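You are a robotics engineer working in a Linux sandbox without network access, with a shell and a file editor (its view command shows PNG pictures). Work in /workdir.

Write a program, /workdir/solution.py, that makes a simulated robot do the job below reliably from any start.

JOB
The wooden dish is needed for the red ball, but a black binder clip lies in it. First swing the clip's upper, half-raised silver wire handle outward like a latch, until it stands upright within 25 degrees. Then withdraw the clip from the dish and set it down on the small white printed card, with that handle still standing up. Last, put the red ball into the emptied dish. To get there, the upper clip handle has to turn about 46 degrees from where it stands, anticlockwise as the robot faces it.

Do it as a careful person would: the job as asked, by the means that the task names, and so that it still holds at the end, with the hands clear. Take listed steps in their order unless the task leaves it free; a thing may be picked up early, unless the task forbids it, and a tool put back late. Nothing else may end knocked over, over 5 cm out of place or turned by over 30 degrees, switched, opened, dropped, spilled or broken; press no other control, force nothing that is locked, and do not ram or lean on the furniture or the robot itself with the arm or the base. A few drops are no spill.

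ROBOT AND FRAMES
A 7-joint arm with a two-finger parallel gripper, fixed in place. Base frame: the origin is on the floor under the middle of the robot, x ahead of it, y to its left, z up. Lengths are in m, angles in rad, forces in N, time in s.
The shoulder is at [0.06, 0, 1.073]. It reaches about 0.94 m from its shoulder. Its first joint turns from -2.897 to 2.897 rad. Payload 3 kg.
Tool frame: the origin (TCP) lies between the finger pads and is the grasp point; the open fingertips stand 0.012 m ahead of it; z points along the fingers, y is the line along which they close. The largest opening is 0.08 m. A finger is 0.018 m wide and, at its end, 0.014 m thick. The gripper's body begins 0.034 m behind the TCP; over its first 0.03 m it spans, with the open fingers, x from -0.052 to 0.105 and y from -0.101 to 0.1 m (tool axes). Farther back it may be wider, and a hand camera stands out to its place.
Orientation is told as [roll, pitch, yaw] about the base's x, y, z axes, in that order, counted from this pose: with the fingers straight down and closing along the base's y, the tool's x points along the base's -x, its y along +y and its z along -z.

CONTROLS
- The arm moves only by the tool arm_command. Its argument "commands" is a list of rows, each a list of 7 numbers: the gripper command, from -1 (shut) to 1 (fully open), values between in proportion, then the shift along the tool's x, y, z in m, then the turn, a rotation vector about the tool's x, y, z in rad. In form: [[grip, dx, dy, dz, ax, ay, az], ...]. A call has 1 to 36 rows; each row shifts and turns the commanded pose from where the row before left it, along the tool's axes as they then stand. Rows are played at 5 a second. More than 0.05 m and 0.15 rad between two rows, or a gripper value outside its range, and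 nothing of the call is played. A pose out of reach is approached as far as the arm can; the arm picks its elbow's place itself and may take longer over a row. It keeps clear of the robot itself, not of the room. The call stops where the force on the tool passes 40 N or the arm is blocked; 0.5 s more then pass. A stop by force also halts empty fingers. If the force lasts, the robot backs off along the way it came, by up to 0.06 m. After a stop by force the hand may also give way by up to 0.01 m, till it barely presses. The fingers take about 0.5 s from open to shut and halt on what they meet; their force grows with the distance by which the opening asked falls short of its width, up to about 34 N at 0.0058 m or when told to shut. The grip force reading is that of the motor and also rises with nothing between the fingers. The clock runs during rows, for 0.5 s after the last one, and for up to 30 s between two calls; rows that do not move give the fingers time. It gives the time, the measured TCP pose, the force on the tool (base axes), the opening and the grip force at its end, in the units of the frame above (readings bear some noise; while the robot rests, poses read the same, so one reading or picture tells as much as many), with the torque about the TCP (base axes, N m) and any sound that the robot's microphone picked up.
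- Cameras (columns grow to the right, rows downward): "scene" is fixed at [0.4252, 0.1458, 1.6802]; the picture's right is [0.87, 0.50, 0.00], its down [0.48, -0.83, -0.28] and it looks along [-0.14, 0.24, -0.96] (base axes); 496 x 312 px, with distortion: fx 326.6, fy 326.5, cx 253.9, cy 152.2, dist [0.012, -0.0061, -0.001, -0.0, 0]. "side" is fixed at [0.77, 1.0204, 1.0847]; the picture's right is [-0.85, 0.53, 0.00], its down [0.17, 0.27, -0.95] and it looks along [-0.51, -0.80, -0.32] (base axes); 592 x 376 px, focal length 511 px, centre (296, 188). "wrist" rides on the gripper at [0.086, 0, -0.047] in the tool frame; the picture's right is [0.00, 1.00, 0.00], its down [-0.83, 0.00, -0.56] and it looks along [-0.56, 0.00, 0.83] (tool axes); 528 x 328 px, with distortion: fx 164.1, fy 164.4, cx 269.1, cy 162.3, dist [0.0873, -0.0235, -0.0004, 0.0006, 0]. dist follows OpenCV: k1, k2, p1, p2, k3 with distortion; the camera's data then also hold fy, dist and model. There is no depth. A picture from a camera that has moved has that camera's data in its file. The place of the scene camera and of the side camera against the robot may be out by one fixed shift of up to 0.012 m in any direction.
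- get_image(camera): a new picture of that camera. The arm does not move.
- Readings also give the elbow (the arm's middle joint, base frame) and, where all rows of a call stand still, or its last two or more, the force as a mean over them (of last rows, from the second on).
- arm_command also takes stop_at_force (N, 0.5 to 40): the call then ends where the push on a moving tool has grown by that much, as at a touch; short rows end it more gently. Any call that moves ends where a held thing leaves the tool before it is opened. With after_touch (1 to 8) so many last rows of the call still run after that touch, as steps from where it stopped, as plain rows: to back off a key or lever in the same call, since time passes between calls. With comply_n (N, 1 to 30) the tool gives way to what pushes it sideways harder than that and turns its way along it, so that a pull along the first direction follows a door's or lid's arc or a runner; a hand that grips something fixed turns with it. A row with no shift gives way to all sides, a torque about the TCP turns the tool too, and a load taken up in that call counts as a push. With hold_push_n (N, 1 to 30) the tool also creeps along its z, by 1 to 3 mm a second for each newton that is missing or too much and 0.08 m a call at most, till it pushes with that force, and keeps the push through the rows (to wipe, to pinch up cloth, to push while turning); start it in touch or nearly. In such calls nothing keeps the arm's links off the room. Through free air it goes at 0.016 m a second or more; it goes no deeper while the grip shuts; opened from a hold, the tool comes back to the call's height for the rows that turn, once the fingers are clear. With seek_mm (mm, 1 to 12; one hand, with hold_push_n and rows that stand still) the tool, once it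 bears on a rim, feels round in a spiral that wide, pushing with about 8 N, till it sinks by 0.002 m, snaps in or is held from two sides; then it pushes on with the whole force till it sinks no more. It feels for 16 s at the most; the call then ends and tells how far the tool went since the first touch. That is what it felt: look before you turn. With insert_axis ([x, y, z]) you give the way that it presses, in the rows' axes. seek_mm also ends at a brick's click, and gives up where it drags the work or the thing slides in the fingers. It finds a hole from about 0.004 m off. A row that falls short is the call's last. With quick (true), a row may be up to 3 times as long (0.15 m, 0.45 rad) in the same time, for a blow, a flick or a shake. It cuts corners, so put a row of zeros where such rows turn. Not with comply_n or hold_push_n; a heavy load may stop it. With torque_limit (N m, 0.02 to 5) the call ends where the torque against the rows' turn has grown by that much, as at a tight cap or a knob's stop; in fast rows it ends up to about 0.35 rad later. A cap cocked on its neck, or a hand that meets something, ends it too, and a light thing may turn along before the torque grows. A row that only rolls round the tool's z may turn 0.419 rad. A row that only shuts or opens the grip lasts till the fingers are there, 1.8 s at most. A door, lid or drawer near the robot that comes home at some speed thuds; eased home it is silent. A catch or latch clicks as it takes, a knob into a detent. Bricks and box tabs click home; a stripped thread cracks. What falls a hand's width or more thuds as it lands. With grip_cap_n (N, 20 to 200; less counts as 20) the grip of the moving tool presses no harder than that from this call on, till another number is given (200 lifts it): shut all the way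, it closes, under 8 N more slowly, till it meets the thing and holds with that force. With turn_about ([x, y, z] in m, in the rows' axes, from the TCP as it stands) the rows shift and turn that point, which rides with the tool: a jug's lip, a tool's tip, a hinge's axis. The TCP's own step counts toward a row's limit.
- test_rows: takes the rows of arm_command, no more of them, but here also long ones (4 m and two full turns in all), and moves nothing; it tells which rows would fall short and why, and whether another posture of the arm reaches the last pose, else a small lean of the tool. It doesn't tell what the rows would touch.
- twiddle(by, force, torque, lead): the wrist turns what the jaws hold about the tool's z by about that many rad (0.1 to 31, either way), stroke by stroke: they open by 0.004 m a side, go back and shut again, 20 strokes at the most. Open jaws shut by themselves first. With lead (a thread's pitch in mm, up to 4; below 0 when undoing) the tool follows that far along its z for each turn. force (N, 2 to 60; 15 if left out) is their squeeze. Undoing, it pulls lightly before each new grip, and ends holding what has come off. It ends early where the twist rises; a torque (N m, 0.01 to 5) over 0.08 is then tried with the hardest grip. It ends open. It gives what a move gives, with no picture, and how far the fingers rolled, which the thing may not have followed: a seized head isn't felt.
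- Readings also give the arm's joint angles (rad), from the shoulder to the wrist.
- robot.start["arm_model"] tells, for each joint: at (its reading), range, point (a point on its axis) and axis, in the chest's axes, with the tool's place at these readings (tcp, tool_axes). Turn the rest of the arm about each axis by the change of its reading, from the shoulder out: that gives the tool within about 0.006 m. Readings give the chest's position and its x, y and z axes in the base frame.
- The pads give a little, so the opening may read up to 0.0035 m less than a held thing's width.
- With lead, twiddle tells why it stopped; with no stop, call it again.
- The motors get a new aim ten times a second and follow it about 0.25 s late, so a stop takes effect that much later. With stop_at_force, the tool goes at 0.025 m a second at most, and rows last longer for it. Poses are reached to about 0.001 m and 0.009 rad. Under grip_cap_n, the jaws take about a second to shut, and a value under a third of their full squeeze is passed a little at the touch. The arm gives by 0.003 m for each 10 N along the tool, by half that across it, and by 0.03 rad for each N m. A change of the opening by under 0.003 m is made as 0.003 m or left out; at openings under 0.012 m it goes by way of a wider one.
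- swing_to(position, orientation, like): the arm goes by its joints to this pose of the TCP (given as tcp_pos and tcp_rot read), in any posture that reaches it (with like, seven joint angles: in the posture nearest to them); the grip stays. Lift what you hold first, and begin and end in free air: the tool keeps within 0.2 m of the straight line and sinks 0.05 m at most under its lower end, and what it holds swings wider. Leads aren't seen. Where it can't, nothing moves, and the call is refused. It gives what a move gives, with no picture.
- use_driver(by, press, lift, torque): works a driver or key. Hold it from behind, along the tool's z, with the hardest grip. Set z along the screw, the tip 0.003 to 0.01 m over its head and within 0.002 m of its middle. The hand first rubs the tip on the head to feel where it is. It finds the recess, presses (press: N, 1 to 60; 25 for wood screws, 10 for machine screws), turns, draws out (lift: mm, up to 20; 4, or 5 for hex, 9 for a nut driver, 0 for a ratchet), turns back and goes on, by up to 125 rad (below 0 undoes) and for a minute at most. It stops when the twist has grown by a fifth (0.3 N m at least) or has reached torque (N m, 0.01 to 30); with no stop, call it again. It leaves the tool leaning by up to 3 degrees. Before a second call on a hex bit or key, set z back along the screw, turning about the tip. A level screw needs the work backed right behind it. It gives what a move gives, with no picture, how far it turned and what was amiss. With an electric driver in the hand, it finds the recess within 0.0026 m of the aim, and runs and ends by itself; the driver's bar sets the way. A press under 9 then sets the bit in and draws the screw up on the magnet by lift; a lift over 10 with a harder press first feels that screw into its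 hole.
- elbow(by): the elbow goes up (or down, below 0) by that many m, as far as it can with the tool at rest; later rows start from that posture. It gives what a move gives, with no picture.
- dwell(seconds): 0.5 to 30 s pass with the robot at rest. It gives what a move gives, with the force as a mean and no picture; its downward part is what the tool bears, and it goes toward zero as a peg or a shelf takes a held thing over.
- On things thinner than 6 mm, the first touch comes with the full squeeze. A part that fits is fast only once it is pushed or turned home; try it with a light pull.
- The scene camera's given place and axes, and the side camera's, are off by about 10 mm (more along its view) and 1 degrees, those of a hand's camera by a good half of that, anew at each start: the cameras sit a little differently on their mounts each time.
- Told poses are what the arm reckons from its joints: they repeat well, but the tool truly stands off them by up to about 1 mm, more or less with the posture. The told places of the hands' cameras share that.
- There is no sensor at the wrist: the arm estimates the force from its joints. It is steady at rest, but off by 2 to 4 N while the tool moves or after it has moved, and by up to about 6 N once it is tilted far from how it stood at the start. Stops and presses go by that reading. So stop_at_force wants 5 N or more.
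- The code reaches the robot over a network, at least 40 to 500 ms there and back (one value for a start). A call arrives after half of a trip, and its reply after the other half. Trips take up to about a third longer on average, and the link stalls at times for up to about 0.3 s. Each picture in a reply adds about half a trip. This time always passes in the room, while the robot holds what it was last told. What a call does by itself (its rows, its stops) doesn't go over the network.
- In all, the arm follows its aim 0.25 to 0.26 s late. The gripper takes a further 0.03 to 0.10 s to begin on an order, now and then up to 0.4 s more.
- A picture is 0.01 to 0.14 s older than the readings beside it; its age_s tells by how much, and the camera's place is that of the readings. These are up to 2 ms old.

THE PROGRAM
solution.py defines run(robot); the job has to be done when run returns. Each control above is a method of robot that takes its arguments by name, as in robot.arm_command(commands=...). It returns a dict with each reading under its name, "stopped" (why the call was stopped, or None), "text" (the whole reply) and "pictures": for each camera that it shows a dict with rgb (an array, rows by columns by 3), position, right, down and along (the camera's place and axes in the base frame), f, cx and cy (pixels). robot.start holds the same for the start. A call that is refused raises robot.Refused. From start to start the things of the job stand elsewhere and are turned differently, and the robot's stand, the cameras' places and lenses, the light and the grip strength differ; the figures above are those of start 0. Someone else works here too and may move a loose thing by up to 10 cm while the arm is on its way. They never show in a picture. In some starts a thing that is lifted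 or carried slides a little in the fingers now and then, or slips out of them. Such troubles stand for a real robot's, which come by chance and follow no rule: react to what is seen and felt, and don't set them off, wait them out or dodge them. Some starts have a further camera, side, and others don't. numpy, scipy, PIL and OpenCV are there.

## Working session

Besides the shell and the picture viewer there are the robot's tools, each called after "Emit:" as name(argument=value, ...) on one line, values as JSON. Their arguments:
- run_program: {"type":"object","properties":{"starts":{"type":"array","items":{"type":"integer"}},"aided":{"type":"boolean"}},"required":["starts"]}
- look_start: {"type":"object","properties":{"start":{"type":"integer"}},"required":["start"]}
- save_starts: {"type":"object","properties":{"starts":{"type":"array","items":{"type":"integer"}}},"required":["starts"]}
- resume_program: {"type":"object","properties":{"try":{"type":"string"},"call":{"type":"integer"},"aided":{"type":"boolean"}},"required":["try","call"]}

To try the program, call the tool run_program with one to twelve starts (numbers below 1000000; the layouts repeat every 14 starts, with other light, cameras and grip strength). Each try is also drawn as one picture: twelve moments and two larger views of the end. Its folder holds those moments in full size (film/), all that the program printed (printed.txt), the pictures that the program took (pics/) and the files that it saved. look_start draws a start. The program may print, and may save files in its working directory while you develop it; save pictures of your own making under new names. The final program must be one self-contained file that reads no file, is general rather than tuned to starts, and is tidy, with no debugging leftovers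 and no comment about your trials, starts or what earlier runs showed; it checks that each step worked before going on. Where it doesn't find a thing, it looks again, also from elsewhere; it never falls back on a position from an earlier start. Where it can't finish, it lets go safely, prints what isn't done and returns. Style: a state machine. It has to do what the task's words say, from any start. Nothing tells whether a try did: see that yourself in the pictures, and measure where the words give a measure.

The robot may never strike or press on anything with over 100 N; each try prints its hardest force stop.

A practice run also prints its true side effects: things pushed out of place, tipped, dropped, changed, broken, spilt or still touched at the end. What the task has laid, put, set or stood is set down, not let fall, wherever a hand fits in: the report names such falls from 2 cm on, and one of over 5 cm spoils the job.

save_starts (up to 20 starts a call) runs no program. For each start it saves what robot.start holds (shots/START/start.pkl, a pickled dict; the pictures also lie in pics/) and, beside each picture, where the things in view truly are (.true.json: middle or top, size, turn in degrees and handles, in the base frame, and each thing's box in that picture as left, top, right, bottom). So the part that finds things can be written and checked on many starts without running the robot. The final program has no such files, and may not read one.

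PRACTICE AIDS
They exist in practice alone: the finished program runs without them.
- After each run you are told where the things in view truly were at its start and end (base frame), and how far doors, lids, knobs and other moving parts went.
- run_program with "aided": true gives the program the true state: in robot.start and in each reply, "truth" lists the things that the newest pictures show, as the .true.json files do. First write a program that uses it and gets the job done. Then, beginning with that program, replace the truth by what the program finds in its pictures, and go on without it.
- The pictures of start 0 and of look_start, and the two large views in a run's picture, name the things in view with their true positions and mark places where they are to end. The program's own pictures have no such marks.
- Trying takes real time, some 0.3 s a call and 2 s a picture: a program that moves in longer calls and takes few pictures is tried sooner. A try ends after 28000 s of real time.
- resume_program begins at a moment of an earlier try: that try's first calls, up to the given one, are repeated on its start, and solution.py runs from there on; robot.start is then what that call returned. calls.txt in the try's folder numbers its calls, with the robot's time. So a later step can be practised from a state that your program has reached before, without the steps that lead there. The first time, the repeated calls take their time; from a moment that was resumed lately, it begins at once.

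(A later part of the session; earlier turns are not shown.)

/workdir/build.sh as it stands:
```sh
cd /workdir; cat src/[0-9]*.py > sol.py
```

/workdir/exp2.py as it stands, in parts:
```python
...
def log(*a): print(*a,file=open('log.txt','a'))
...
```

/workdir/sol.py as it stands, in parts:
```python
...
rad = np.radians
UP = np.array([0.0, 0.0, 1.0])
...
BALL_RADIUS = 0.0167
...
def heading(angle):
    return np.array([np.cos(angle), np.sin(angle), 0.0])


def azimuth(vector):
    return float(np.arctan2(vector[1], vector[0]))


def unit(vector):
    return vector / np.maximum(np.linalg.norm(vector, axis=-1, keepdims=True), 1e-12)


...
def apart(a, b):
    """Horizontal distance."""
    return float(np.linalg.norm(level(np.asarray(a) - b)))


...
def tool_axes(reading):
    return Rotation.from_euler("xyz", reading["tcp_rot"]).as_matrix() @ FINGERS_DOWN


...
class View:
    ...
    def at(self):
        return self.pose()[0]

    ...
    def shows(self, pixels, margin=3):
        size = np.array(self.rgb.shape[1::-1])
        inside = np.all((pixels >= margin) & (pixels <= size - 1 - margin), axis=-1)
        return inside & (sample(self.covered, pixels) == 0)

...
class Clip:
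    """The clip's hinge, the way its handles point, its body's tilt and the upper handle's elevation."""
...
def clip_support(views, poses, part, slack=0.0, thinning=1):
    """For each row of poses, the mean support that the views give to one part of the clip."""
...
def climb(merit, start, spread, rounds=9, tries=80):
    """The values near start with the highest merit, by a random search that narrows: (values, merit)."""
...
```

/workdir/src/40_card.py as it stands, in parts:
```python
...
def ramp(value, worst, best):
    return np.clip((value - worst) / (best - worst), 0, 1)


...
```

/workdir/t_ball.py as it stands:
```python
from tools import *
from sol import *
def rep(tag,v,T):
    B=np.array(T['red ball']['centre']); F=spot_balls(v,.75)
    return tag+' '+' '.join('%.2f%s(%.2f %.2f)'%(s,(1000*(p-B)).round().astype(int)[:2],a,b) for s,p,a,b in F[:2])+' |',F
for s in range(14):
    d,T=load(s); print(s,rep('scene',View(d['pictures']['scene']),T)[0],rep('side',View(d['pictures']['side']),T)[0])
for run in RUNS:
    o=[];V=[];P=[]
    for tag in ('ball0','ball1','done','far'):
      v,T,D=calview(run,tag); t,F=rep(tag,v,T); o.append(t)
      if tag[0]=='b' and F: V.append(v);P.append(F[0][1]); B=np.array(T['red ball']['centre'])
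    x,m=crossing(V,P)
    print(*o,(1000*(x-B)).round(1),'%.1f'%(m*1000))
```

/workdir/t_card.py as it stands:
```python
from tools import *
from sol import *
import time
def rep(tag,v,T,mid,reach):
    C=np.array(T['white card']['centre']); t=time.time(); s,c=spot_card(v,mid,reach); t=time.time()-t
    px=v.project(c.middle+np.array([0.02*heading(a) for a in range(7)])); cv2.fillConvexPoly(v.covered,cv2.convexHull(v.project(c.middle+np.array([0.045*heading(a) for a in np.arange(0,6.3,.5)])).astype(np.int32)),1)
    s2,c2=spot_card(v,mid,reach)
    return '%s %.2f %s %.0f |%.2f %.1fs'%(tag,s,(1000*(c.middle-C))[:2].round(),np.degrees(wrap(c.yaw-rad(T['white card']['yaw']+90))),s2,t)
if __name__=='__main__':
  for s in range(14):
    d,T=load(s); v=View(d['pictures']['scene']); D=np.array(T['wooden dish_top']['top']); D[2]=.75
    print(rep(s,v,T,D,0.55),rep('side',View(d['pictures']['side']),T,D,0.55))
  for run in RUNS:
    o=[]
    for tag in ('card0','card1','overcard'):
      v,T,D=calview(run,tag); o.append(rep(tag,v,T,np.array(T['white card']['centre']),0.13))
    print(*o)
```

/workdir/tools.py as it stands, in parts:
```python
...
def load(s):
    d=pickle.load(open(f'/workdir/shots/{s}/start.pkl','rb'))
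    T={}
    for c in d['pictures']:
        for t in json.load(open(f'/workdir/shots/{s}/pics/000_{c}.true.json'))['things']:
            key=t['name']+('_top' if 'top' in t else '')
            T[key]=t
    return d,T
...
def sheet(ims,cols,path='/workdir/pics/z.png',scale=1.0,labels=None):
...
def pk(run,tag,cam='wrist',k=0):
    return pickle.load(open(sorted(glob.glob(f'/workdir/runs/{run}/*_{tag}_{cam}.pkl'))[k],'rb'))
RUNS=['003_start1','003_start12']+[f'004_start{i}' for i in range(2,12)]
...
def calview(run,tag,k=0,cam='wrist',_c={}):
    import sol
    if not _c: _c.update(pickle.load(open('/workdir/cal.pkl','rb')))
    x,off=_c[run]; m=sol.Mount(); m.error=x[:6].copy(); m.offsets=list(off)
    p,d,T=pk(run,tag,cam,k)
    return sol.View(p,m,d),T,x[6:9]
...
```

View /workdir/pics/z.png

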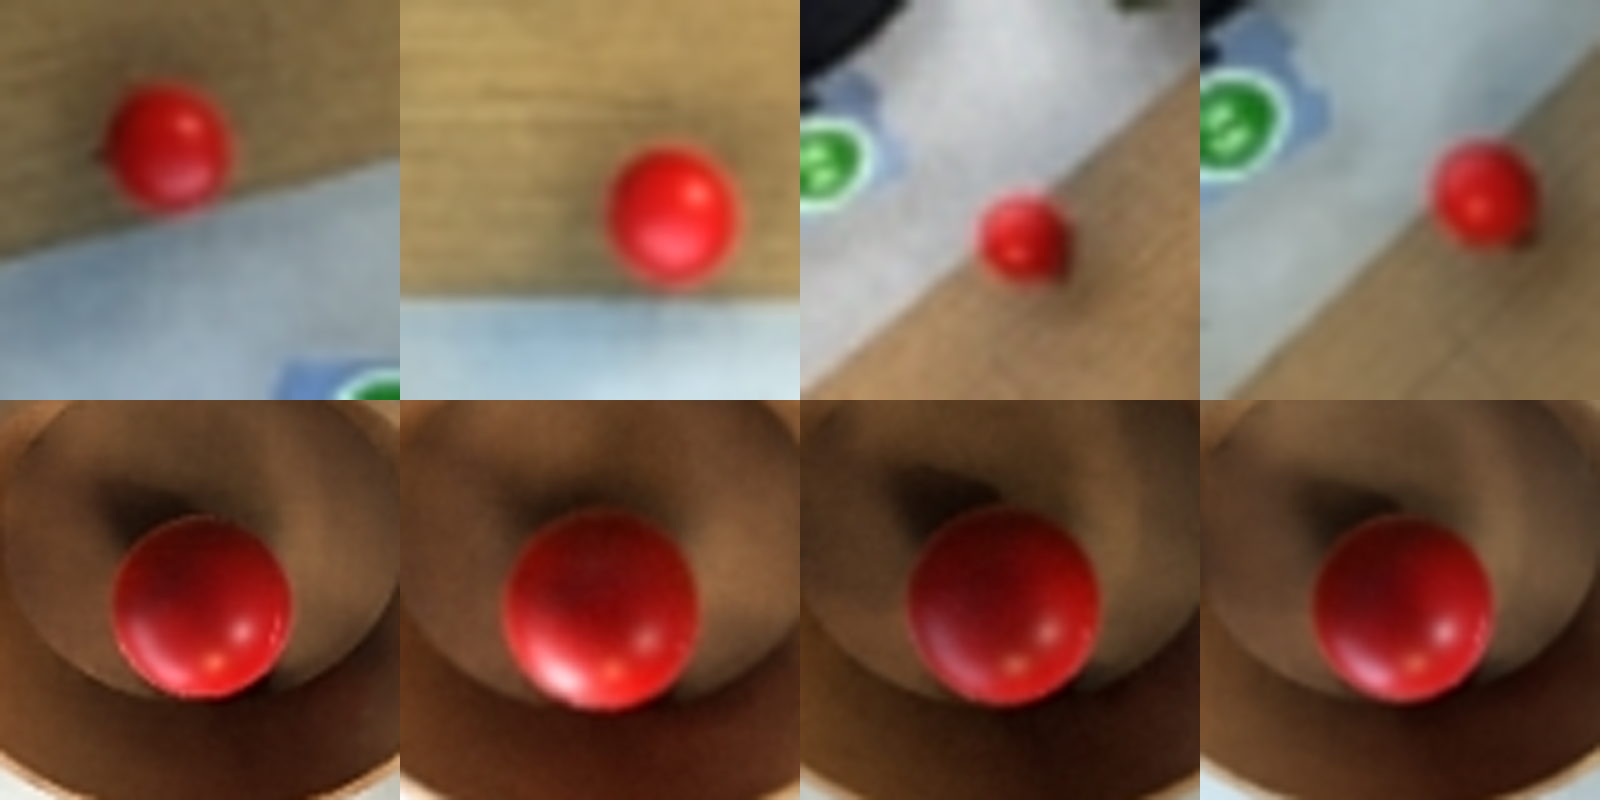

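```bash
cd /workdir && cat > src/50_ball.py <<'E'


# ---------------------------------------------------------------- the ball

def red_patches(view):
    """The convex outline of each red patch, and the share of it that is red."""
    red, green, blue = np.moveaxis(view.smooth, -1, 0)
    redness = cv2.resize((red - green) / (red + green + 10) * (red > blue), None, fx=3, fy=3)
    disc = cv2.getStructuringElement(cv2.MORPH_ELLIPSE, (9, 9))
    for least in (0.42, 0.55):
        mask = cv2.morphologyEx((redness > least).astype(np.uint8), cv2.MORPH_OPEN, disc)
        for contour in cv2.findContours(mask, cv2.RETR_EXTERNAL, cv2.CHAIN_APPROX_NONE)[0]:
            if len(contour) >= 30:
                hull = cv2.convexHull(contour)
                ring = np.vstack([hull[:, 0], hull[:1, 0]])
                run = np.r_[0, np.cumsum(np.linalg.norm(np.diff(ring, axis=0), axis=1))]
                even = np.linspace(0, run[-1], 48, endpoint=False)
                outline = np.stack([np.interp(even, run, ring[:, k]) for k in (0, 1)], axis=1)
                yield (outline - 1) / 3, cv2.contourArea(contour) / cv2.contourArea(hull)


def spot_balls(view, table):
    """Round red things of the ball's size that lie on or just over the table, best first: (score, place)."""
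    found = []
    for outline, filled in red_patches(view):
        shown = view.shows(outline, 1)
        if np.mean(shown) < 0.55:
            continue
        rays = view.rays(outline[shown])
        ray = unit(np.linalg.lstsq(rays, np.ones(len(rays)), rcond=None)[0])
        angles = np.arccos(np.minimum(rays @ ray, 1))
        distance = (table + BALL_RADIUS + 0.003 - view.at[2]) / min(ray[2], -1e-3)
        size = np.sin(np.mean(angles) + 0.7 / view.focal[0]) * distance / BALL_RADIUS
        score = (ramp(np.std(angles) / np.mean(angles), 0.15, 0.03) * ramp(abs(np.log(size)), 0.35, 0.08)
                 * ramp(filled, 0.65, 0.9))
        if score > 0.1:
            found.append((float(score), view.at + distance * ray))
    return sorted(found, key=lambda ball: -ball[0])


def crossing(views, places):
    """The point nearest to each view's line of sight to its place, and the widest miss."""
    flats = [np.eye(3) - np.outer(*[unit(place - view.at)] * 2) for view, place in zip(views, places)]
    point = np.linalg.lstsq(np.vstack(flats), np.concatenate([f @ p for f, p in zip(flats, places)]), rcond=None)[0]
    return point, max(float(np.linalg.norm(f @ (point - p))) for f, p in zip(flats, places))
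E
python3 - <<'E'
s=open('/workdir/t_ball.py').read()
s=s.replace("'%.2f%s(%.2f %.2f)'%(s,(1000*(p-B)).round().astype(int)[:2],a,b) for s,p,a,b in F[:2]","'%.2f%s'%(s,(1000*(p-B)).round().astype(int)[:2]) for s,p in F[:1]+[f for f in F if apart(f[1],B)>.045][:1]")
open('/workdir/t_ball.py','w').write(s)
E
sh build.sh; python3 t_ball.py
```

```text
0 scene 0.99[-13   9] | side 0.92[-1 29] |
1 scene 1.00[-18  13] | side 0.63[-19  18] |
2 scene 0.98[-1 12] | side 1.00[ 0 -2] |
3 scene 1.00[ 18 -14] | side 0.94[12 28] |
4 scene 0.96[-26  -2] | side 0.98[12 30] |
5 scene 1.00[ 13 -25] | side 0.76[ 1 26] |
6 scene 1.00[17 15] | side 0.90[19 -3] |
7 scene 1.00[5 2] | side 0.98[-12  -7] |
8 scene 1.00[15 11] | side 0.98[-4  6] |
9 scene 1.00[-8 28] | side  |
10 scene 0.93[-9 13] | side 1.00[ 0 14] |
11 scene 1.00[-17   0] | side 0.85[-10  11] |
12 scene 0.92[ 3 -6] | side 0.85[6 4] |
13 scene 1.00[23 -1] | side 1.00[-2  3] |
ball0 1.00[ 1 -1] | ball1 1.00[ 1 -1] | done 0.86[ 2 -1] | far  | [ 1.6 -2.7 -5.3] 0.2
ball0 1.00[ 1 -1] | ball1 1.00[ 1 -1] | done 0.51[3 0] | far  | [ 1.  -2.1 -4.4] 0.0
ball0 0.98[ 1 -1] | ball1 1.00[ 1 -1] | done 0.78[2 0] | far  | [ 1.3 -1.8 -4.4] 0.2
ball0 1.00[ 1 -1] | ball1 1.00[1 0] | done 0.70[3 0] | far  | [ 1.4 -1.9 -5.3] 0.2
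ball0 0.95[ 1 -1] | ball1 1.00[ 1 -1] | done 0.78[2 0] 0.23[418 -39] | far  | [ 1.7 -3.  -5.7] 0.1
ball0 1.00[ 1 -2] | ball1 1.00[ 1 -2] | done 0.70[3 0] | far  | [ 0.8 -1.8 -3.2] 0.1
ball0 0.95[ 1 -2] | ball1 1.00[ 1 -2] | done 0.63[2 1] | far  | [ 2.9 -5.9 -8.9] 0.0
ball0 0.99[ 1 -1] | ball1 1.00[0 0] | done 0.79[2 1] | far  | [  2.3  -5.8 -10.4] 0.1
ball0 0.98[ 1 -1] | ball1 1.00[ 1 -1] | done 0.70[2 0] | far  | [ 1.  -1.8 -4.3] 0.2
ball0 0.94[ 1 -1] | ball1 0.95[-1  0] | done 0.71[2 1] 0.16[438 -32] | far  | [  2.9  -6.3 -11.6] 0.3
ball0 0.91[0 1] | ball1 1.00[0 0] | done 0.83[0 0] | far  | [-1.6  3.4  0.7] 0.1
ball0 0.95[1 0] | ball1 1.00[ 1 -1] | done 0.95[ 3 -1] | far  | [-0.8  3.5  2.5] 0.2
```

```bash
cd /workdir && cat > t.py <<'E'
from tools import *
from sol import *
d,T=load(13); D=np.array(T['wooden dish_top']['top'])
for k,t in T.items():
    c=np.array(t.get('centre',t.get('top')))
    print(k,(c-D)[:2].round(3),c[2],t.get('size'),t.get('yaw'),t.get('foot_top_z'))
E
python3 t.py; grep -h -A3 "fall short" runs/005_start24/printed.txt | head -8; cat exp2.py | grep -n test_rows
```

```text
upper clip handle [ 0. -0.] 0.771 None None None
binder clip [-0.01  0.01] 0.76 [0.032, 0.024, 0.013] -135.0 [0.754, 0.767]
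white card [-0.15 -0.25] 0.75 [0.05, 0.072, 0.0] 70.0 [0.75, 0.75]
red ball [ 0.19 -0.42] 0.773 [0.033, 0.033, 0.033] -135.0 [0.756, 0.79]
wooden dish_top [0. 0.] 0.754 [0.056, 0.056] -135.0 None
cardboard chute [-0.04 -0.28] 0.792 [0.105, 0.088, 0.078] -135.0 [0.753, 0.831]
computer mouse [-0.12 -0.44] 0.766 [0.056, 0.1, 0.033] -143.0 [0.75, 0.783]
wooden dish [0. 0.] 0.765 [0.104, 0.104, 0.029] -135.0 [0.75, 0.779]
left mouse button [-0.09 -0.45] 0.774 None None None
duct tape roll [ 0.06 -0.36] 0.777 [0.096, 0.096, 0.048] -135.0 [0.753, 0.801]
binder clip jaw [-0.01  0.01] 0.761 None None None
lower clip handle [ 0.01 -0.01] 0.755 None None None
mouse wheel [-0.1  -0.46] 0.773 None None None
right mouse button [-0.11 -0.47] 0.774 None None None
cardboard sheet [ 0.11 -0.32] 0.751 [0.337, 0.306, 0.003] -137.0 [0.75, 0.753]
```

Emit:
look_start(start=13)

```text
time: 0.0
tcp_pos: [0.2483, 0.501, 1.0002]
tcp_rot: [0.0, 0.0, 0.0]
wrist_force: [0.0, 0.0, 0.0]
ft_torque: [0.0, 0.0, 0.0]
finger_gap: 0.08
grasp_force: 0.0
joint angles: [1.19, 0.045, 0.021, 2.206, 0.0, 0.888, 1.213]
elbow: [0.0939, 0.0909, 1.385]
chest position: [0.0001, 0.0002, 1.073]
chest axes: [[1.0, 0.0002, 0.0], [-0.0002, 1.0, 0.0], [0.0, 0.0, 1.0]]
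pictures: runs/006_start13/pics/000_scene.png, runs/006_start13/pics/000_wrist.png, runs/006_start13/pics/000_side.png
```

```bash
cd /workdir && python3 - <<'E'
import cv2,numpy as np
a=[cv2.imread(f'runs/006_start13/pics/000_{c}.png') for c in('scene','side')]
a=[cv2.resize(i,(800,int(800*i.shape[0]/i.shape[1])),interpolation=cv2.INTER_CUBIC) for i in a]
h=min(i.shape[0] for i in a); cv2.imwrite('pics/z.png',np.hstack([i[:h] for i in a]))
E
```

```text
(no output)
```

View /workdir/pics/z.png

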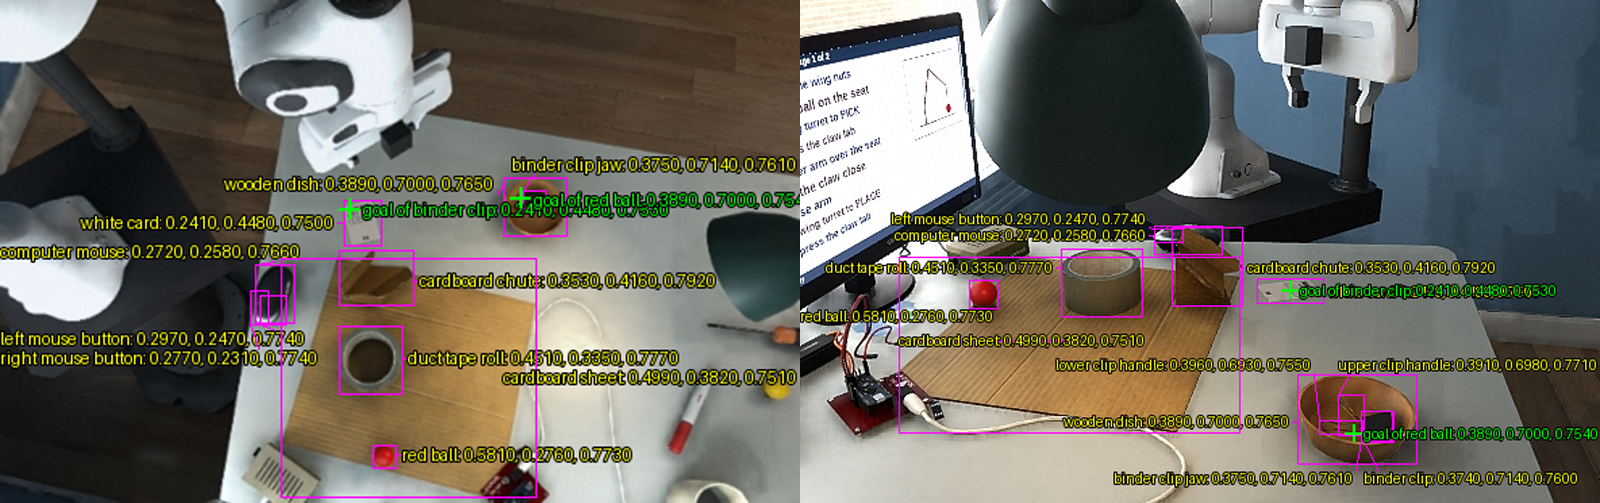

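```bash
cd /workdir && cat > t_hand.py <<'E'
from tools import *
from sol import *
np.set_printoptions(precision=1)
for run in RUNS:
    v,T,D=calview(run,'held'); p,d,_=pk(run,'held'); h=T['upper clip handle']; b=T['binder clip']
    tcp,A=np.array(d['tcp_pos']),tool_axes(d); hl=A.T@(np.array(h['pivot'])-tcp); yaw0=rad(b['yaw']+90); a0=rad(h['now']+6.5)
    o=[]
    for tag in('lifted','overcard'):
        v,T,D=calview(run,tag); p,d,_=pk(run,tag); tcp2,A2=np.array(d['tcp_pos']),tool_axes(d)
        yaw=yaw0+azimuth((A2@A.T)[:,0]); g=Clip([*(tcp2+A2@hl),yaw,0,a0]); u=heading(yaw); side=np.cross(UP,u)
        sp=np.zeros((6,6)); sp[0,:3]=.003*u; sp[1,:3]=.003*UP; sp[2,:3]=.0007*side; sp[3,3]=.03; sp[4,4]=.1; sp[5,5]=.05
        sp=np.vstack([sp,np.r_[.004*unit(v.at-g.hinge),0,0,0],np.r_[-.031*.1*u,0,.1,-.1]])
        def merit(P): return 2*clip_support([v],P,'body')+clip_support([v],P,'lower')+.5*clip_support([v],P,'upper')
        def rough(P): return clip_support([v],P,'body',1.5,2)
        x=climb(rough,g.values,1.5*sp,rounds=6,tries=200)[0]
        x,m=climb(merit,x,.5*sp,rounds=10,tries=150)
        e=x[:3]-T['upper clip handle']['pivot']; s=x[:3]-g.hinge
        o.append('err %s slid %s tilt %.0f(%s) m %.2f'%(1000*np.array([e@u,e@side,e[2]]),1000*np.array([s@u,s[2]]),np.degrees(x[4]),T['binder clip']['tilt'],m))
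    print(run[4:],*o)
E
python3 t_hand.py
```

```text
start1 err [-1.1  0.2  1.3] slid [-0.3  0.6] tilt -1(1) m 2.45 err [0.2 0.2 1.1] slid [0.7 0.2] tilt -1(0) m 2.54
start12 err [ 1.5 -0.4 -1. ] slid [ 1.3 -0.8] tilt -1(0) m 2.29 err [-0.2  0.4  1.8] slid [-0.1  1.4] tilt -3(0) m 2.45
start2 err [-1.7 -0.8  1. ] slid [-2.1  0.3] tilt 0(1) m 2.09 err [-1.6 -0.3  0.7] slid [-1.9  1.3] tilt -1(0) m 2.46
start3 err [-0.3 -0.1  0.8] slid [-0.6  0.3] tilt -1(0) m 2.35 err [-0.9 -0.1  1.3] slid [-0.4  0.9] tilt -3(0) m 2.55
start4 err [-0.4  0.2  0.7] slid [-0.2  0.1] tilt -1(1) m 1.82 err [-0.7 -0.1  0.4] slid [-0.1  0.5] tilt -2(0) m 2.18
start5 err [-0.4 -0.2  1. ] slid [-0.2 -0. ] tilt 0(1) m 2.31 err [1.  0.  0.7] slid [0.6 0.3] tilt -3(1) m 2.65
start6 err [-1.2  0.4  0.5] slid [-1.   0.3] tilt -1(1) m 2.28 err [-3.2  0.4  1.6] slid [-2.7  1.4] tilt -0(1) m 2.47
start7 err [-0.8 -1.   0.1] slid [-1.2 -0.5] tilt -2(0) m 2.38 err [-0.1 -0.9  0.2] slid [-0.6  0.1] tilt -4(2) m 2.26
start8 err [-1.5  0.7  0.4] slid [-1.1  0. ] tilt -1(1) m 2.41 err [-0.2  0.4  1.8] slid [-0.2  1.3] tilt -3(0) m 2.45
start9 err [-0.3 -0.2 -1.6] slid [-0.2 -1.4] tilt -0(1) m 2.23 err [ 0.6  0.1 -1.5] slid [ 0.7 -1.1] tilt -3(0) m 2.36
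start10 err [-5.2 -1.2  4.9] slid [-4.4 -8.6] tilt 3(0) m 1.91 err [-0.8  1.6 -0.5] slid [ 3.6 12.2] tilt -6(7) m 2.24
start11 err [0.7 0.5 0.3] slid [0.6 0.3] tilt -0(0) m 2.36 err [-0.7  0.5  2.1] slid [-0.3  1.8] tilt -3(1) m 2.34
```

```bash
cd /workdir && ls runs/004_start10/*.pkl | xargs -n1 basename | tr '\n' ' '; grep -E "^(pre2|held|lifted|lost|overcard|down|placed0)" runs/004_start10/log.txt | cut -c1-330; cat > t.py <<'E'
from tools import *
from sol import *
ims=[];lab=[]
import glob
for f in sorted(glob.glob('runs/004_start10/*_wrist.pkl')):
    tag=f.split('/')[-1].split('_')[1]
    if tag in('held','lifted','lost','overcard','down'):
        p,d,T=pickle.load(open(f,'rb')); ims.append(p['rgb'][120:290,180:360]); lab.append(tag); print(tag,d['tcp_pos'],d['finger_gap'])
sheet(ims,4,scale=2.2,labels=lab)
E
python3 t.py
```

```text
01_start_scene.pkl 02_far_wrist.pkl 03_dish0_wrist.pkl 04_dish1_wrist.pkl 05_dish2_wrist.pkl 06_dish3_wrist.pkl 07_dish4_wrist.pkl 08_dish5_wrist.pkl 09_dish6_wrist.pkl 10_dish7_wrist.pkl 11_pre_wrist.pkl 12_at_wrist.pkl 13_shut_wrist.pkl 14_swung_wrist.pkl 15_chk0_wrist.pkl 16_chk1_wrist.pkl 17_card0_wrist.pkl 18_card1_wrist.pkl 19_pre2_wrist.pkl 20_held_wrist.pkl 21_lifted_wrist.pkl 22_lost_wrist.pkl 23_lost_scene.pkl 24_pre2_wrist.pkl 25_held_wrist.pkl 26_lifted_wrist.pkl 27_overcard_wrist.pkl 28_down_wrist.pkl 29_placed0_wrist.pkl 30_placed1_wrist.pkl 31_ball0_wrist.pkl 32_ball_scene.pkl 33_ball1_wrist.pkl 34_ballheld_wrist.pkl 35_balllift_wrist.pkl 36_overdish_wrist.pkl 37_balldown_wrist.pkl 38_done_wrist.pkl pre2 44.8 q [1.058, 1.335, 0.003, 0.496, -0.003, 1.314, 1.864] gap 0.034 {'upper cli': ([0.455, 0.704, 0.775], 78.0, None), 'binder cl': ([0.446, 0.713, 0.76], -136.0, 0), 'wooden di': ([0.459, 0.7, 0.754], -135.0, None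), 'white car': ([0.124, 0.472, 0.75], 49.0, 0), 'red ball': ([0.652, 0.276, 0.773], -135.0, 0)}
held 48.5 q [1.056, 1.415, 0.003, 0.436, -0.003, 1.288, 1.862] gap 0.0 {'upper cli': ([0.453, 0.701, 0.775], 77.6, None), 'binder cl': ([0.443, 0.711, 0.76], -138.0, 0), 'wooden di': ([0.459, 0.7, 0.754], -135.0, None), 'white car': ([0.124, 0.472, 0.75], 49.0, 0), 'red ball': ([0.652, 0.276, 0.773], -135.0, 0)}
lifted 50.8 q [1.059, 1.363, -0.009, 0.497, 0.009, 1.281, 1.861] gap 0.0 {'upper cli': ([0.453, 0.701, 0.775], 77.5, None), 'binder cl': ([0.443, 0.711, 0.76], -138.0, 0), 'wooden di': ([0.459, 0.7, 0.754], -135.0, None), 'white car': ([0.124, 0.472, 0.75], 49.0, 0), 'red ball': ([0.652, 0.276, 0.773], -135.0, 0)}
lost 52.3 q [1.059, 1.267, -0.007, 0.546, 0.007, 1.328, 1.852] gap 0.0799 {'upper cli': ([0.453, 0.701, 0.775], 77.5, None), 'binder cl': ([0.443, 0.711, 0.76], -138.0, 0), 'wooden di': ([0.459, 0.7, 0.754], -135.0, None), 'white car': ([0.124, 0.472, 0.75], 49.0, 0), 'red ball': ([0.652, 0.276, 0.773], -135.0, 0)}
lost 52.3 q [1.059, 1.267, -0.007, 0.546, 0.007, 1.328, 1.852] gap 0.0799 {'upper cli': ([0.453, 0.701, 0.775], 77.5, None), 'binder cl': ([0.443, 0.711, 0.76], -138.0, 0), 'wooden di': ([0.459, 0.7, 0.754], -135.0, None), 'white car': ([0.124, 0.472, 0.75], 49.0, 0), 'red ball': ([0.652, 0.276, 0.773], -135.0, 0)}
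pre2 54.0 q [1.063, 1.237, -0.014, 0.675, 0.012, 1.229, 1.897] gap 0.05 {'upper cli': ([0.453, 0.701, 0.775], 77.5, None), 'binder cl': ([0.443, 0.711, 0.76], -138.0, 0), 'wooden di': ([0.459, 0.7, 0.754], -135.0, None), 'white car': ([0.124, 0.472, 0.75], 49.0, 0), 'red ball': ([0.652, 0.276, 0.773], -135.0, 0)}
held 57.6 q [1.061, 1.388, -0.012, 0.534, 0.012, 1.22, 1.89] gap 0.0162 {'upper cli': ([0.453, 0.701, 0.776], 77.6, None), 'binder cl': ([0.443, 0.711, 0.761], -138.0, 0), 'wooden di': ([0.459, 0.7, 0.754], -135.0, None), 'white car': ([0.124, 0.472, 0.75], 49.0, 0), 'red ball': ([0.652, 0.276, 0.773], -135.0, 0)}
lifted 59.5 q [1.061, 1.286, -0.012, 0.634, 0.012, 1.223, 1.89] gap 0.0164 {'upper cli': ([0.454, 0.7, 0.805], 76.0, None), 'binder cl': ([0.446, 0.708, 0.788], -138.0, 9), 'wooden di': ([0.459, 0.7, 0.754], -135.0, None), 'white car': ([0.124, 0.472, 0.75], 49.0, 0), 'red ball': ([0.652, 0.276, 0.773], -135.0, 0)}
overcard 64.6 q [1.246, 0.286, 0.141, 2.48, -0.113, 0.375, 1.752] gap 0.016 {'upper cli': ([0.139, 0.467, 0.803], 78.7, None), 'binder cl': ([0.128, 0.47, 0.787], -110.0, 7), 'wooden di': ([0.459, 0.7, 0.754], -135.0, None), 'white car': ([0.124, 0.472, 0.75], 49.0, 0), 'red ball': ([0.652, 0.276, 0.773], -135.0, 0)}
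down 67.3 q [1.248, 0.363, 0.129, 2.466, -0.127, 0.314, 1.754] gap 0.016 {'upper cli': ([0.14, 0.466, 0.776], 78.6, None), 'binder cl': ([0.129, 0.469, 0.76], -110.0, 7), 'wooden di': ([0.459, 0.7, 0.754], -135.0, None), 'white car': ([0.124, 0.472, 0.75], 49.0, 0), 'red ball': ([0.652, 0.276, 0.773], -135.0, 0)}
placed0 69.8 q [1.218, 0.222, 0.169, 2.489, -0.073, 0.431, 1.716] gap 0.034 {'upper cli': ([0.142, 0.464, 0.772], 78.6, None), 'binder cl': ([0.129, 0.469, 0.757], -109.0, 0), 'wooden di': ([0.459, 0.7, 0.754], -135.0, None), 'white car': ([0.124, 0.472, 0.75], 49.0, 0), 'red ball': ([0.652, 0.276, 0.773], -135.0, 0)}
held [0.4558, 0.7012, 0.8064] 0.0
lifted [0.4556, 0.7022, 0.8199] 0.0
lost [0.4565, 0.703, 0.8699] 0.0799
held [0.454, 0.699, 0.7873] 0.0162
lifted [0.4547, 0.6996, 0.8213] 0.0164
overcard [0.1387, 0.4685, 0.8207] 0.016
down [0.1401, 0.4673, 0.7934] 0.016
```

View /workdir/pics/z.png

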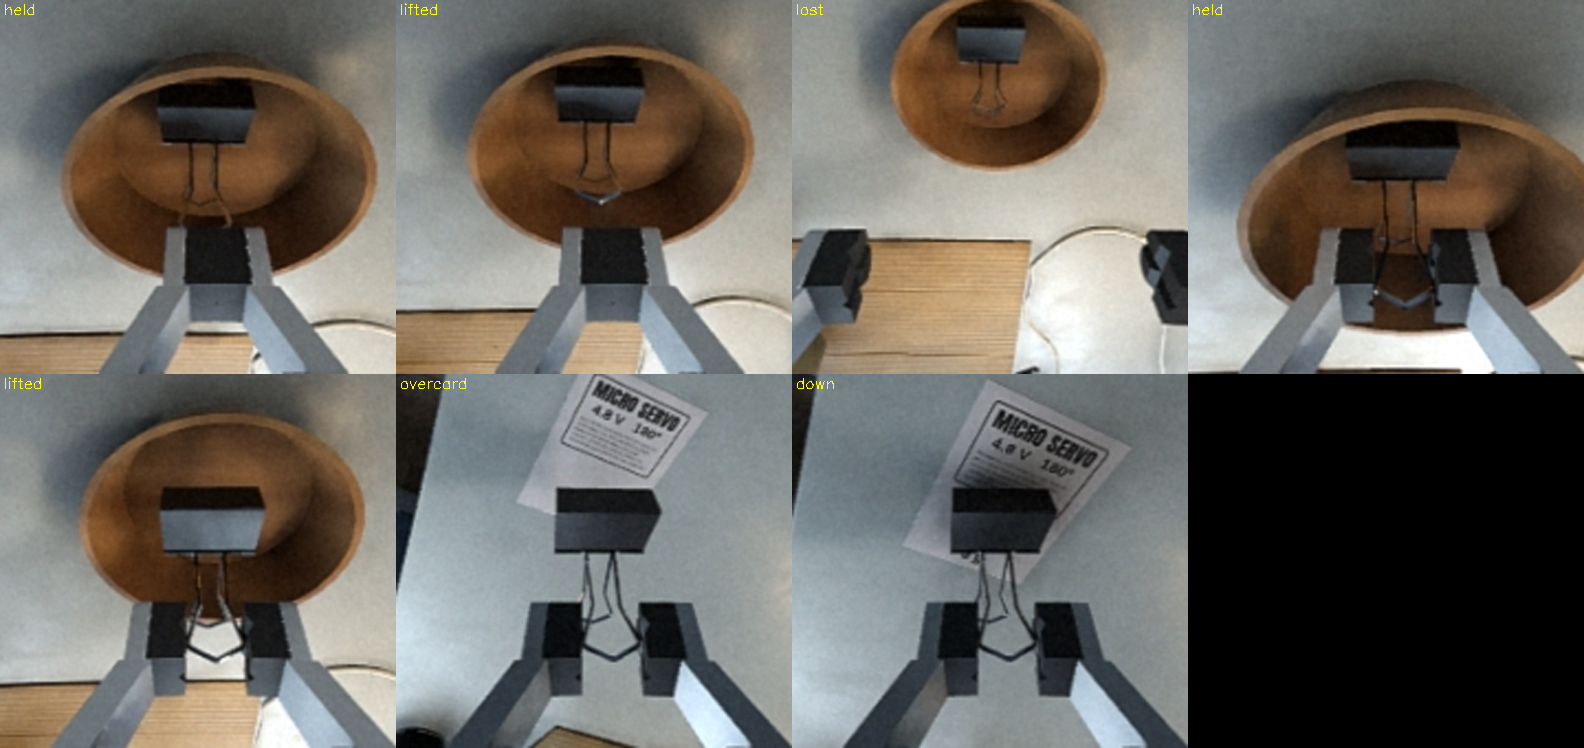

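```bash
cd /workdir && grep -rh -i "fall short" runs/*/printed.txt runs/*/*.txt | sort | uniq | cut -c1-400 | head; python3 - <<'E'
from tools import *
for s in (0,1,5,10):
    d,T=load(s); print(d['chest position'],d['tcp_pos'],d['joint angles'])
print(d['arm_model']); print(d.keys())
E
cat > solution.py <<'E'
def run(robot):
    for rows in ([[1,0,0,0.05,0,0,0]], [[1,0,0,0,0,0,1.0],[1,0,0,0,0,0,1.0]], [[1,-0.9,0,0,0,0,0]], [[1,0,0,0,0,0,-2.0],[1,0,0,0,0,0,-2.0]]):
        o=robot.test_rows(commands=rows); print({k:v for k,v in o.items() if k!='text'})
    o=robot.arm_command(commands=[[1,0,0,0.01,0,0,0]],stop_at_force=8); print(o)
E
```

```text
{'stopped': None, 'text': 'would fall short: row 2, 3 (row 2: the arm is stretched; short by 0.294 m and 0.0 rad; no clear posture reaches the last pose from here)', 'would fall short': 'row 2, 3 (row 2: the arm is stretched; short by 0.294 m and 0.0 rad; no clear posture reaches the last pose from here)', 'truth': [{'name': 'upper clip handle', 'centre': [0.056, 0.418, 0.772], 'handles': [[0.053,
{'stopped': None, 'text': 'would fall short: row 2, 3 (row 2: the arm is stretched; short by 0.467 m and 0.0 rad; no clear posture reaches the last pose from here)', 'would fall short': 'row 2, 3 (row 2: the arm is stretched; short by 0.467 m and 0.0 rad; no clear posture reaches the last pose from here)', 'truth': [{'name': 'upper clip handle', 'centre': [0.548, 0.547, 0.773], 'handles': [[0.547,
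[0.0002, 0.0, 1.073] [0.0098, 0.4866, 0.9904] [1.208, -0.075, 0.464, 2.374, 0.044, 0.836, 1.641]
[0.0, 0.0001, 1.073] [0.2392, 0.4619, 1.0231] [1.173, -0.098, 0.026, 2.314, 0.003, 0.925, 1.199]
[0.0001, 0.0001, 1.0729] [0.1813, 0.3661, 1.054] [1.225, -0.48, 0.024, 2.602, 0.014, 1.021, 1.239]
[-0.0001, -0.0001, 1.0731] [0.4584, 0.1487, 1.0356] [0.339, -0.326, 0.017, 2.517, 0.007, 0.949, 0.351]
{'at': [0.33929, -0.32585, 0.01745, 2.51729, 0.00628, 0.95016, 0.35064], 'range': [[-2.86234, 2.86234], [-1.72788, 1.72788], [-2.86234, 2.86234], [0.10472, 3.03687], [-2.86234, 2.86234], [-0.57596, 3.12414], [-3.64774, 2.07694]], 'point': [[0.06, 0.0, 0.0], [0.06, 0.0, 0.0], [-0.0354, -0.0337, 0.2994], [0.0378, -0.0063, 0.3258], [0.3759, 0.1184, 0.1696], [0.3759, 0.1184, 0.1696], [0.4585, 0.1487, 0.0626]], 'axis': [[0.0, 0.0, 1.0], [-0.3328, 0.943, 0.0], [-0.3019, -0.1066, 0.9474], [-0.3483, 0.9374, -0.0056], [0.7637, 0.2803, -0.5815], [-0.3449, 0.9387, -0.0004], [0.0002, -0.0004, -1.0]], 'slides': [False, False, False, False, False, False, False], 'tcp': [0.4586, 0.1487, -0.0374], 'tool_axes': [[-1.0, -0.0014, -0.0002], [-0.0014, 1.0, -0.0004], [0.0002, -0.0004, -1.0]]}
dict_keys(['stopped', 'text', 'time', 'tcp_pos', 'tcp_rot', 'wrist_force', 'ft_torque', 'finger_gap', 'grasp_force', 'joint angles', 'elbow', 'chest position', 'chest axes', 'pictures', 'arm_model'])
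```

Emit:
run_program(starts=[0], aided=true)

```text
start 0: the program ran to its end; ended at 1 s after 5 calls; force stops 0; side effects: none; picture: runs/007_start0/film.png
truly, at the start (base frame, m): upper clip handle middle [0.462, 0.627, 0.771], turned to 44.3 degrees (shut 0.0, open 145.0); binder clip middle [0.445, 0.644, 0.76], turned -135.0 degrees; white card middle [0.24, 0.412, 0.75], turned -149.0 degrees; red ball middle [0.652, 0.205, 0.773], turned -135.0 degrees; wooden dish top [0.46, 0.629, 0.754], turned -135.0 degrees
truly, at the end (base frame, m): upper clip handle middle [0.462, 0.627, 0.771], turned to 44.3 degrees (shut 0.0, open 145.0); binder clip middle [0.445, 0.644, 0.76], turned -135.0 degrees; white card middle [0.24, 0.412, 0.75], turned -149.0 degrees; red ball middle [0.652, 0.205, 0.773], turned -135.0 degrees; wooden dish top [0.46, 0.629, 0.754], turned -135.0 degrees
truly, parts that move: upper clip handle turns from 0 (shut) to 145 (open) degrees: 44.3 at the start, 44.3 to 44.3 on the way, 44.3 at the end
], 'pictures': {}}
{'stopped': None, 'every row is in reach': '', 'truth': [{'name': 'upper clip handle', 'centre': [0.462, 0.627, 0.771], 'handles': [[0.471, 0.618, 0.786]], 'moves': 'turns', 'axis': [-0.71, -0.71, 0.0], 'pivot': [0.454, 0.635, 0.757], 'now': 44.3, 'shut_open': [0.0, 145.0]}, {'name': 'binder clip', 'centre': [0.445, 0.644, 0.76], 'size': [0.032, 0.024, 0.013], 'yaw': -135.0, 'tilt': 0, 'foot_top_z': [0.754, 0.767]}, {'name': 'white card', 'centre': [0.24, 0.412, 0.75], 'size': [0.05, 0.072, 0.0], 'yaw': -149.0, 'tilt': 0, 'foot_top_z': [0.75, 0.75]}, {'name': 'red ball', 'centre': [0.652, 0.205, 0.773], 'size': [0.033, 0.033, 0.033], 'yaw': -135.0, 'tilt': 0, 'foot_top_z': [0.756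, 0.79]}, {'name': 'wooden dish', 'top': [0.46, 0.629, 0.754], 'size': [0.056, 0.056], 'yaw': -135.0}], 'pictures': {}}
{'stopped': None, 'text': "time: 1.1\ntcp_pos: [0.0097, 0.4865, 0.9804]\ntcp_rot: [0.0, 0.0, 0.0]\nwrist_force: [0.0, 1.4, 0.4]\nft_torque: [-0.13, -0.03, 0.13]\nfinger_gap: 0.08\ngrasp_force: 0.1\njoint angles: [1.206, -0.056, 0.468, 2.384, 0.035, 0.808, 1.648]\nelbow: [0.045, 0.065, 1.393]\njoints allow a turn about the tool's z of: [0.349, -5.236]\nchest position: [0.0002, 0.0, 1.073]\nchest axes: [[1.0, 0.0, 0.0], [0.0, 1.0, 0.0], [0.0, 0.0, 1.0]]", 'time': 1.1, 'tcp_pos': [0.0097, 0.4865, 0.9804], 'tcp_rot': [0.0, 0.0, 0.0], 'wrist_force': [0.0, 1.4, 0.4], 'ft_torque': [-0.13, -0.03, 0.13], 'finger_gap': 0.08, 'grasp_force': 0.1, 'joint angles': [1.206, -0.056, 0.468, 2.384, 0.035, 0.808, 1.648], 'elbow': [0.045, 0.065, 1.393], "joints allow a turn about the tool's z of": [0.349, -5.236], 'chest position': [0.0002, 0.0, 1.073], 'chest axes': [[1.0, 0.0, 0.0], [0.0, 1.0, 0.0], [0.0, 0.0, 1.0]], 'truth': [{'name': 'upper clip handle', 'centre': [0.462, 0.627, 0.771], 'handles': [[0.471, 0.618, 0.786]], 'moves': 'turns', 'axis': [-0.71, -0.71, 0.0], 'pivot': [0.454, 0.635, 0.757], 'now': 44.3, 'shut_open': [0.0, 145.0]}, {'name': 'binder clip', 'centre': [0.445, 0.644, 0.76], 'size': [0.032, 0.024, 0.013], 'yaw': -135.0, 'tilt': 0, 'foot_top_z': [0.754, 0.767]}, {'name': 'white card', 'centre': [0.24, 0.412, 0.75], 'size': [0.05, 0.072, 0.0], 'yaw': -149.0, 'tilt': 0, 'foot_top_z': [0.75, 0.75]}, {'name': 'red ball', 'centre': [0.652, 0.205, 0.773], 'size': [0.033, 0.033, 0.033], 'yaw': -135.0, 'tilt': 0, 'foot_top_z': [0.756, 0.79]}, {'name': 'wooden dish', 'top': [0.46, 0.629, 0.754], 'size': [0.056, 0.056], 'yaw': -135.0}], 'pictures': {}}
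```

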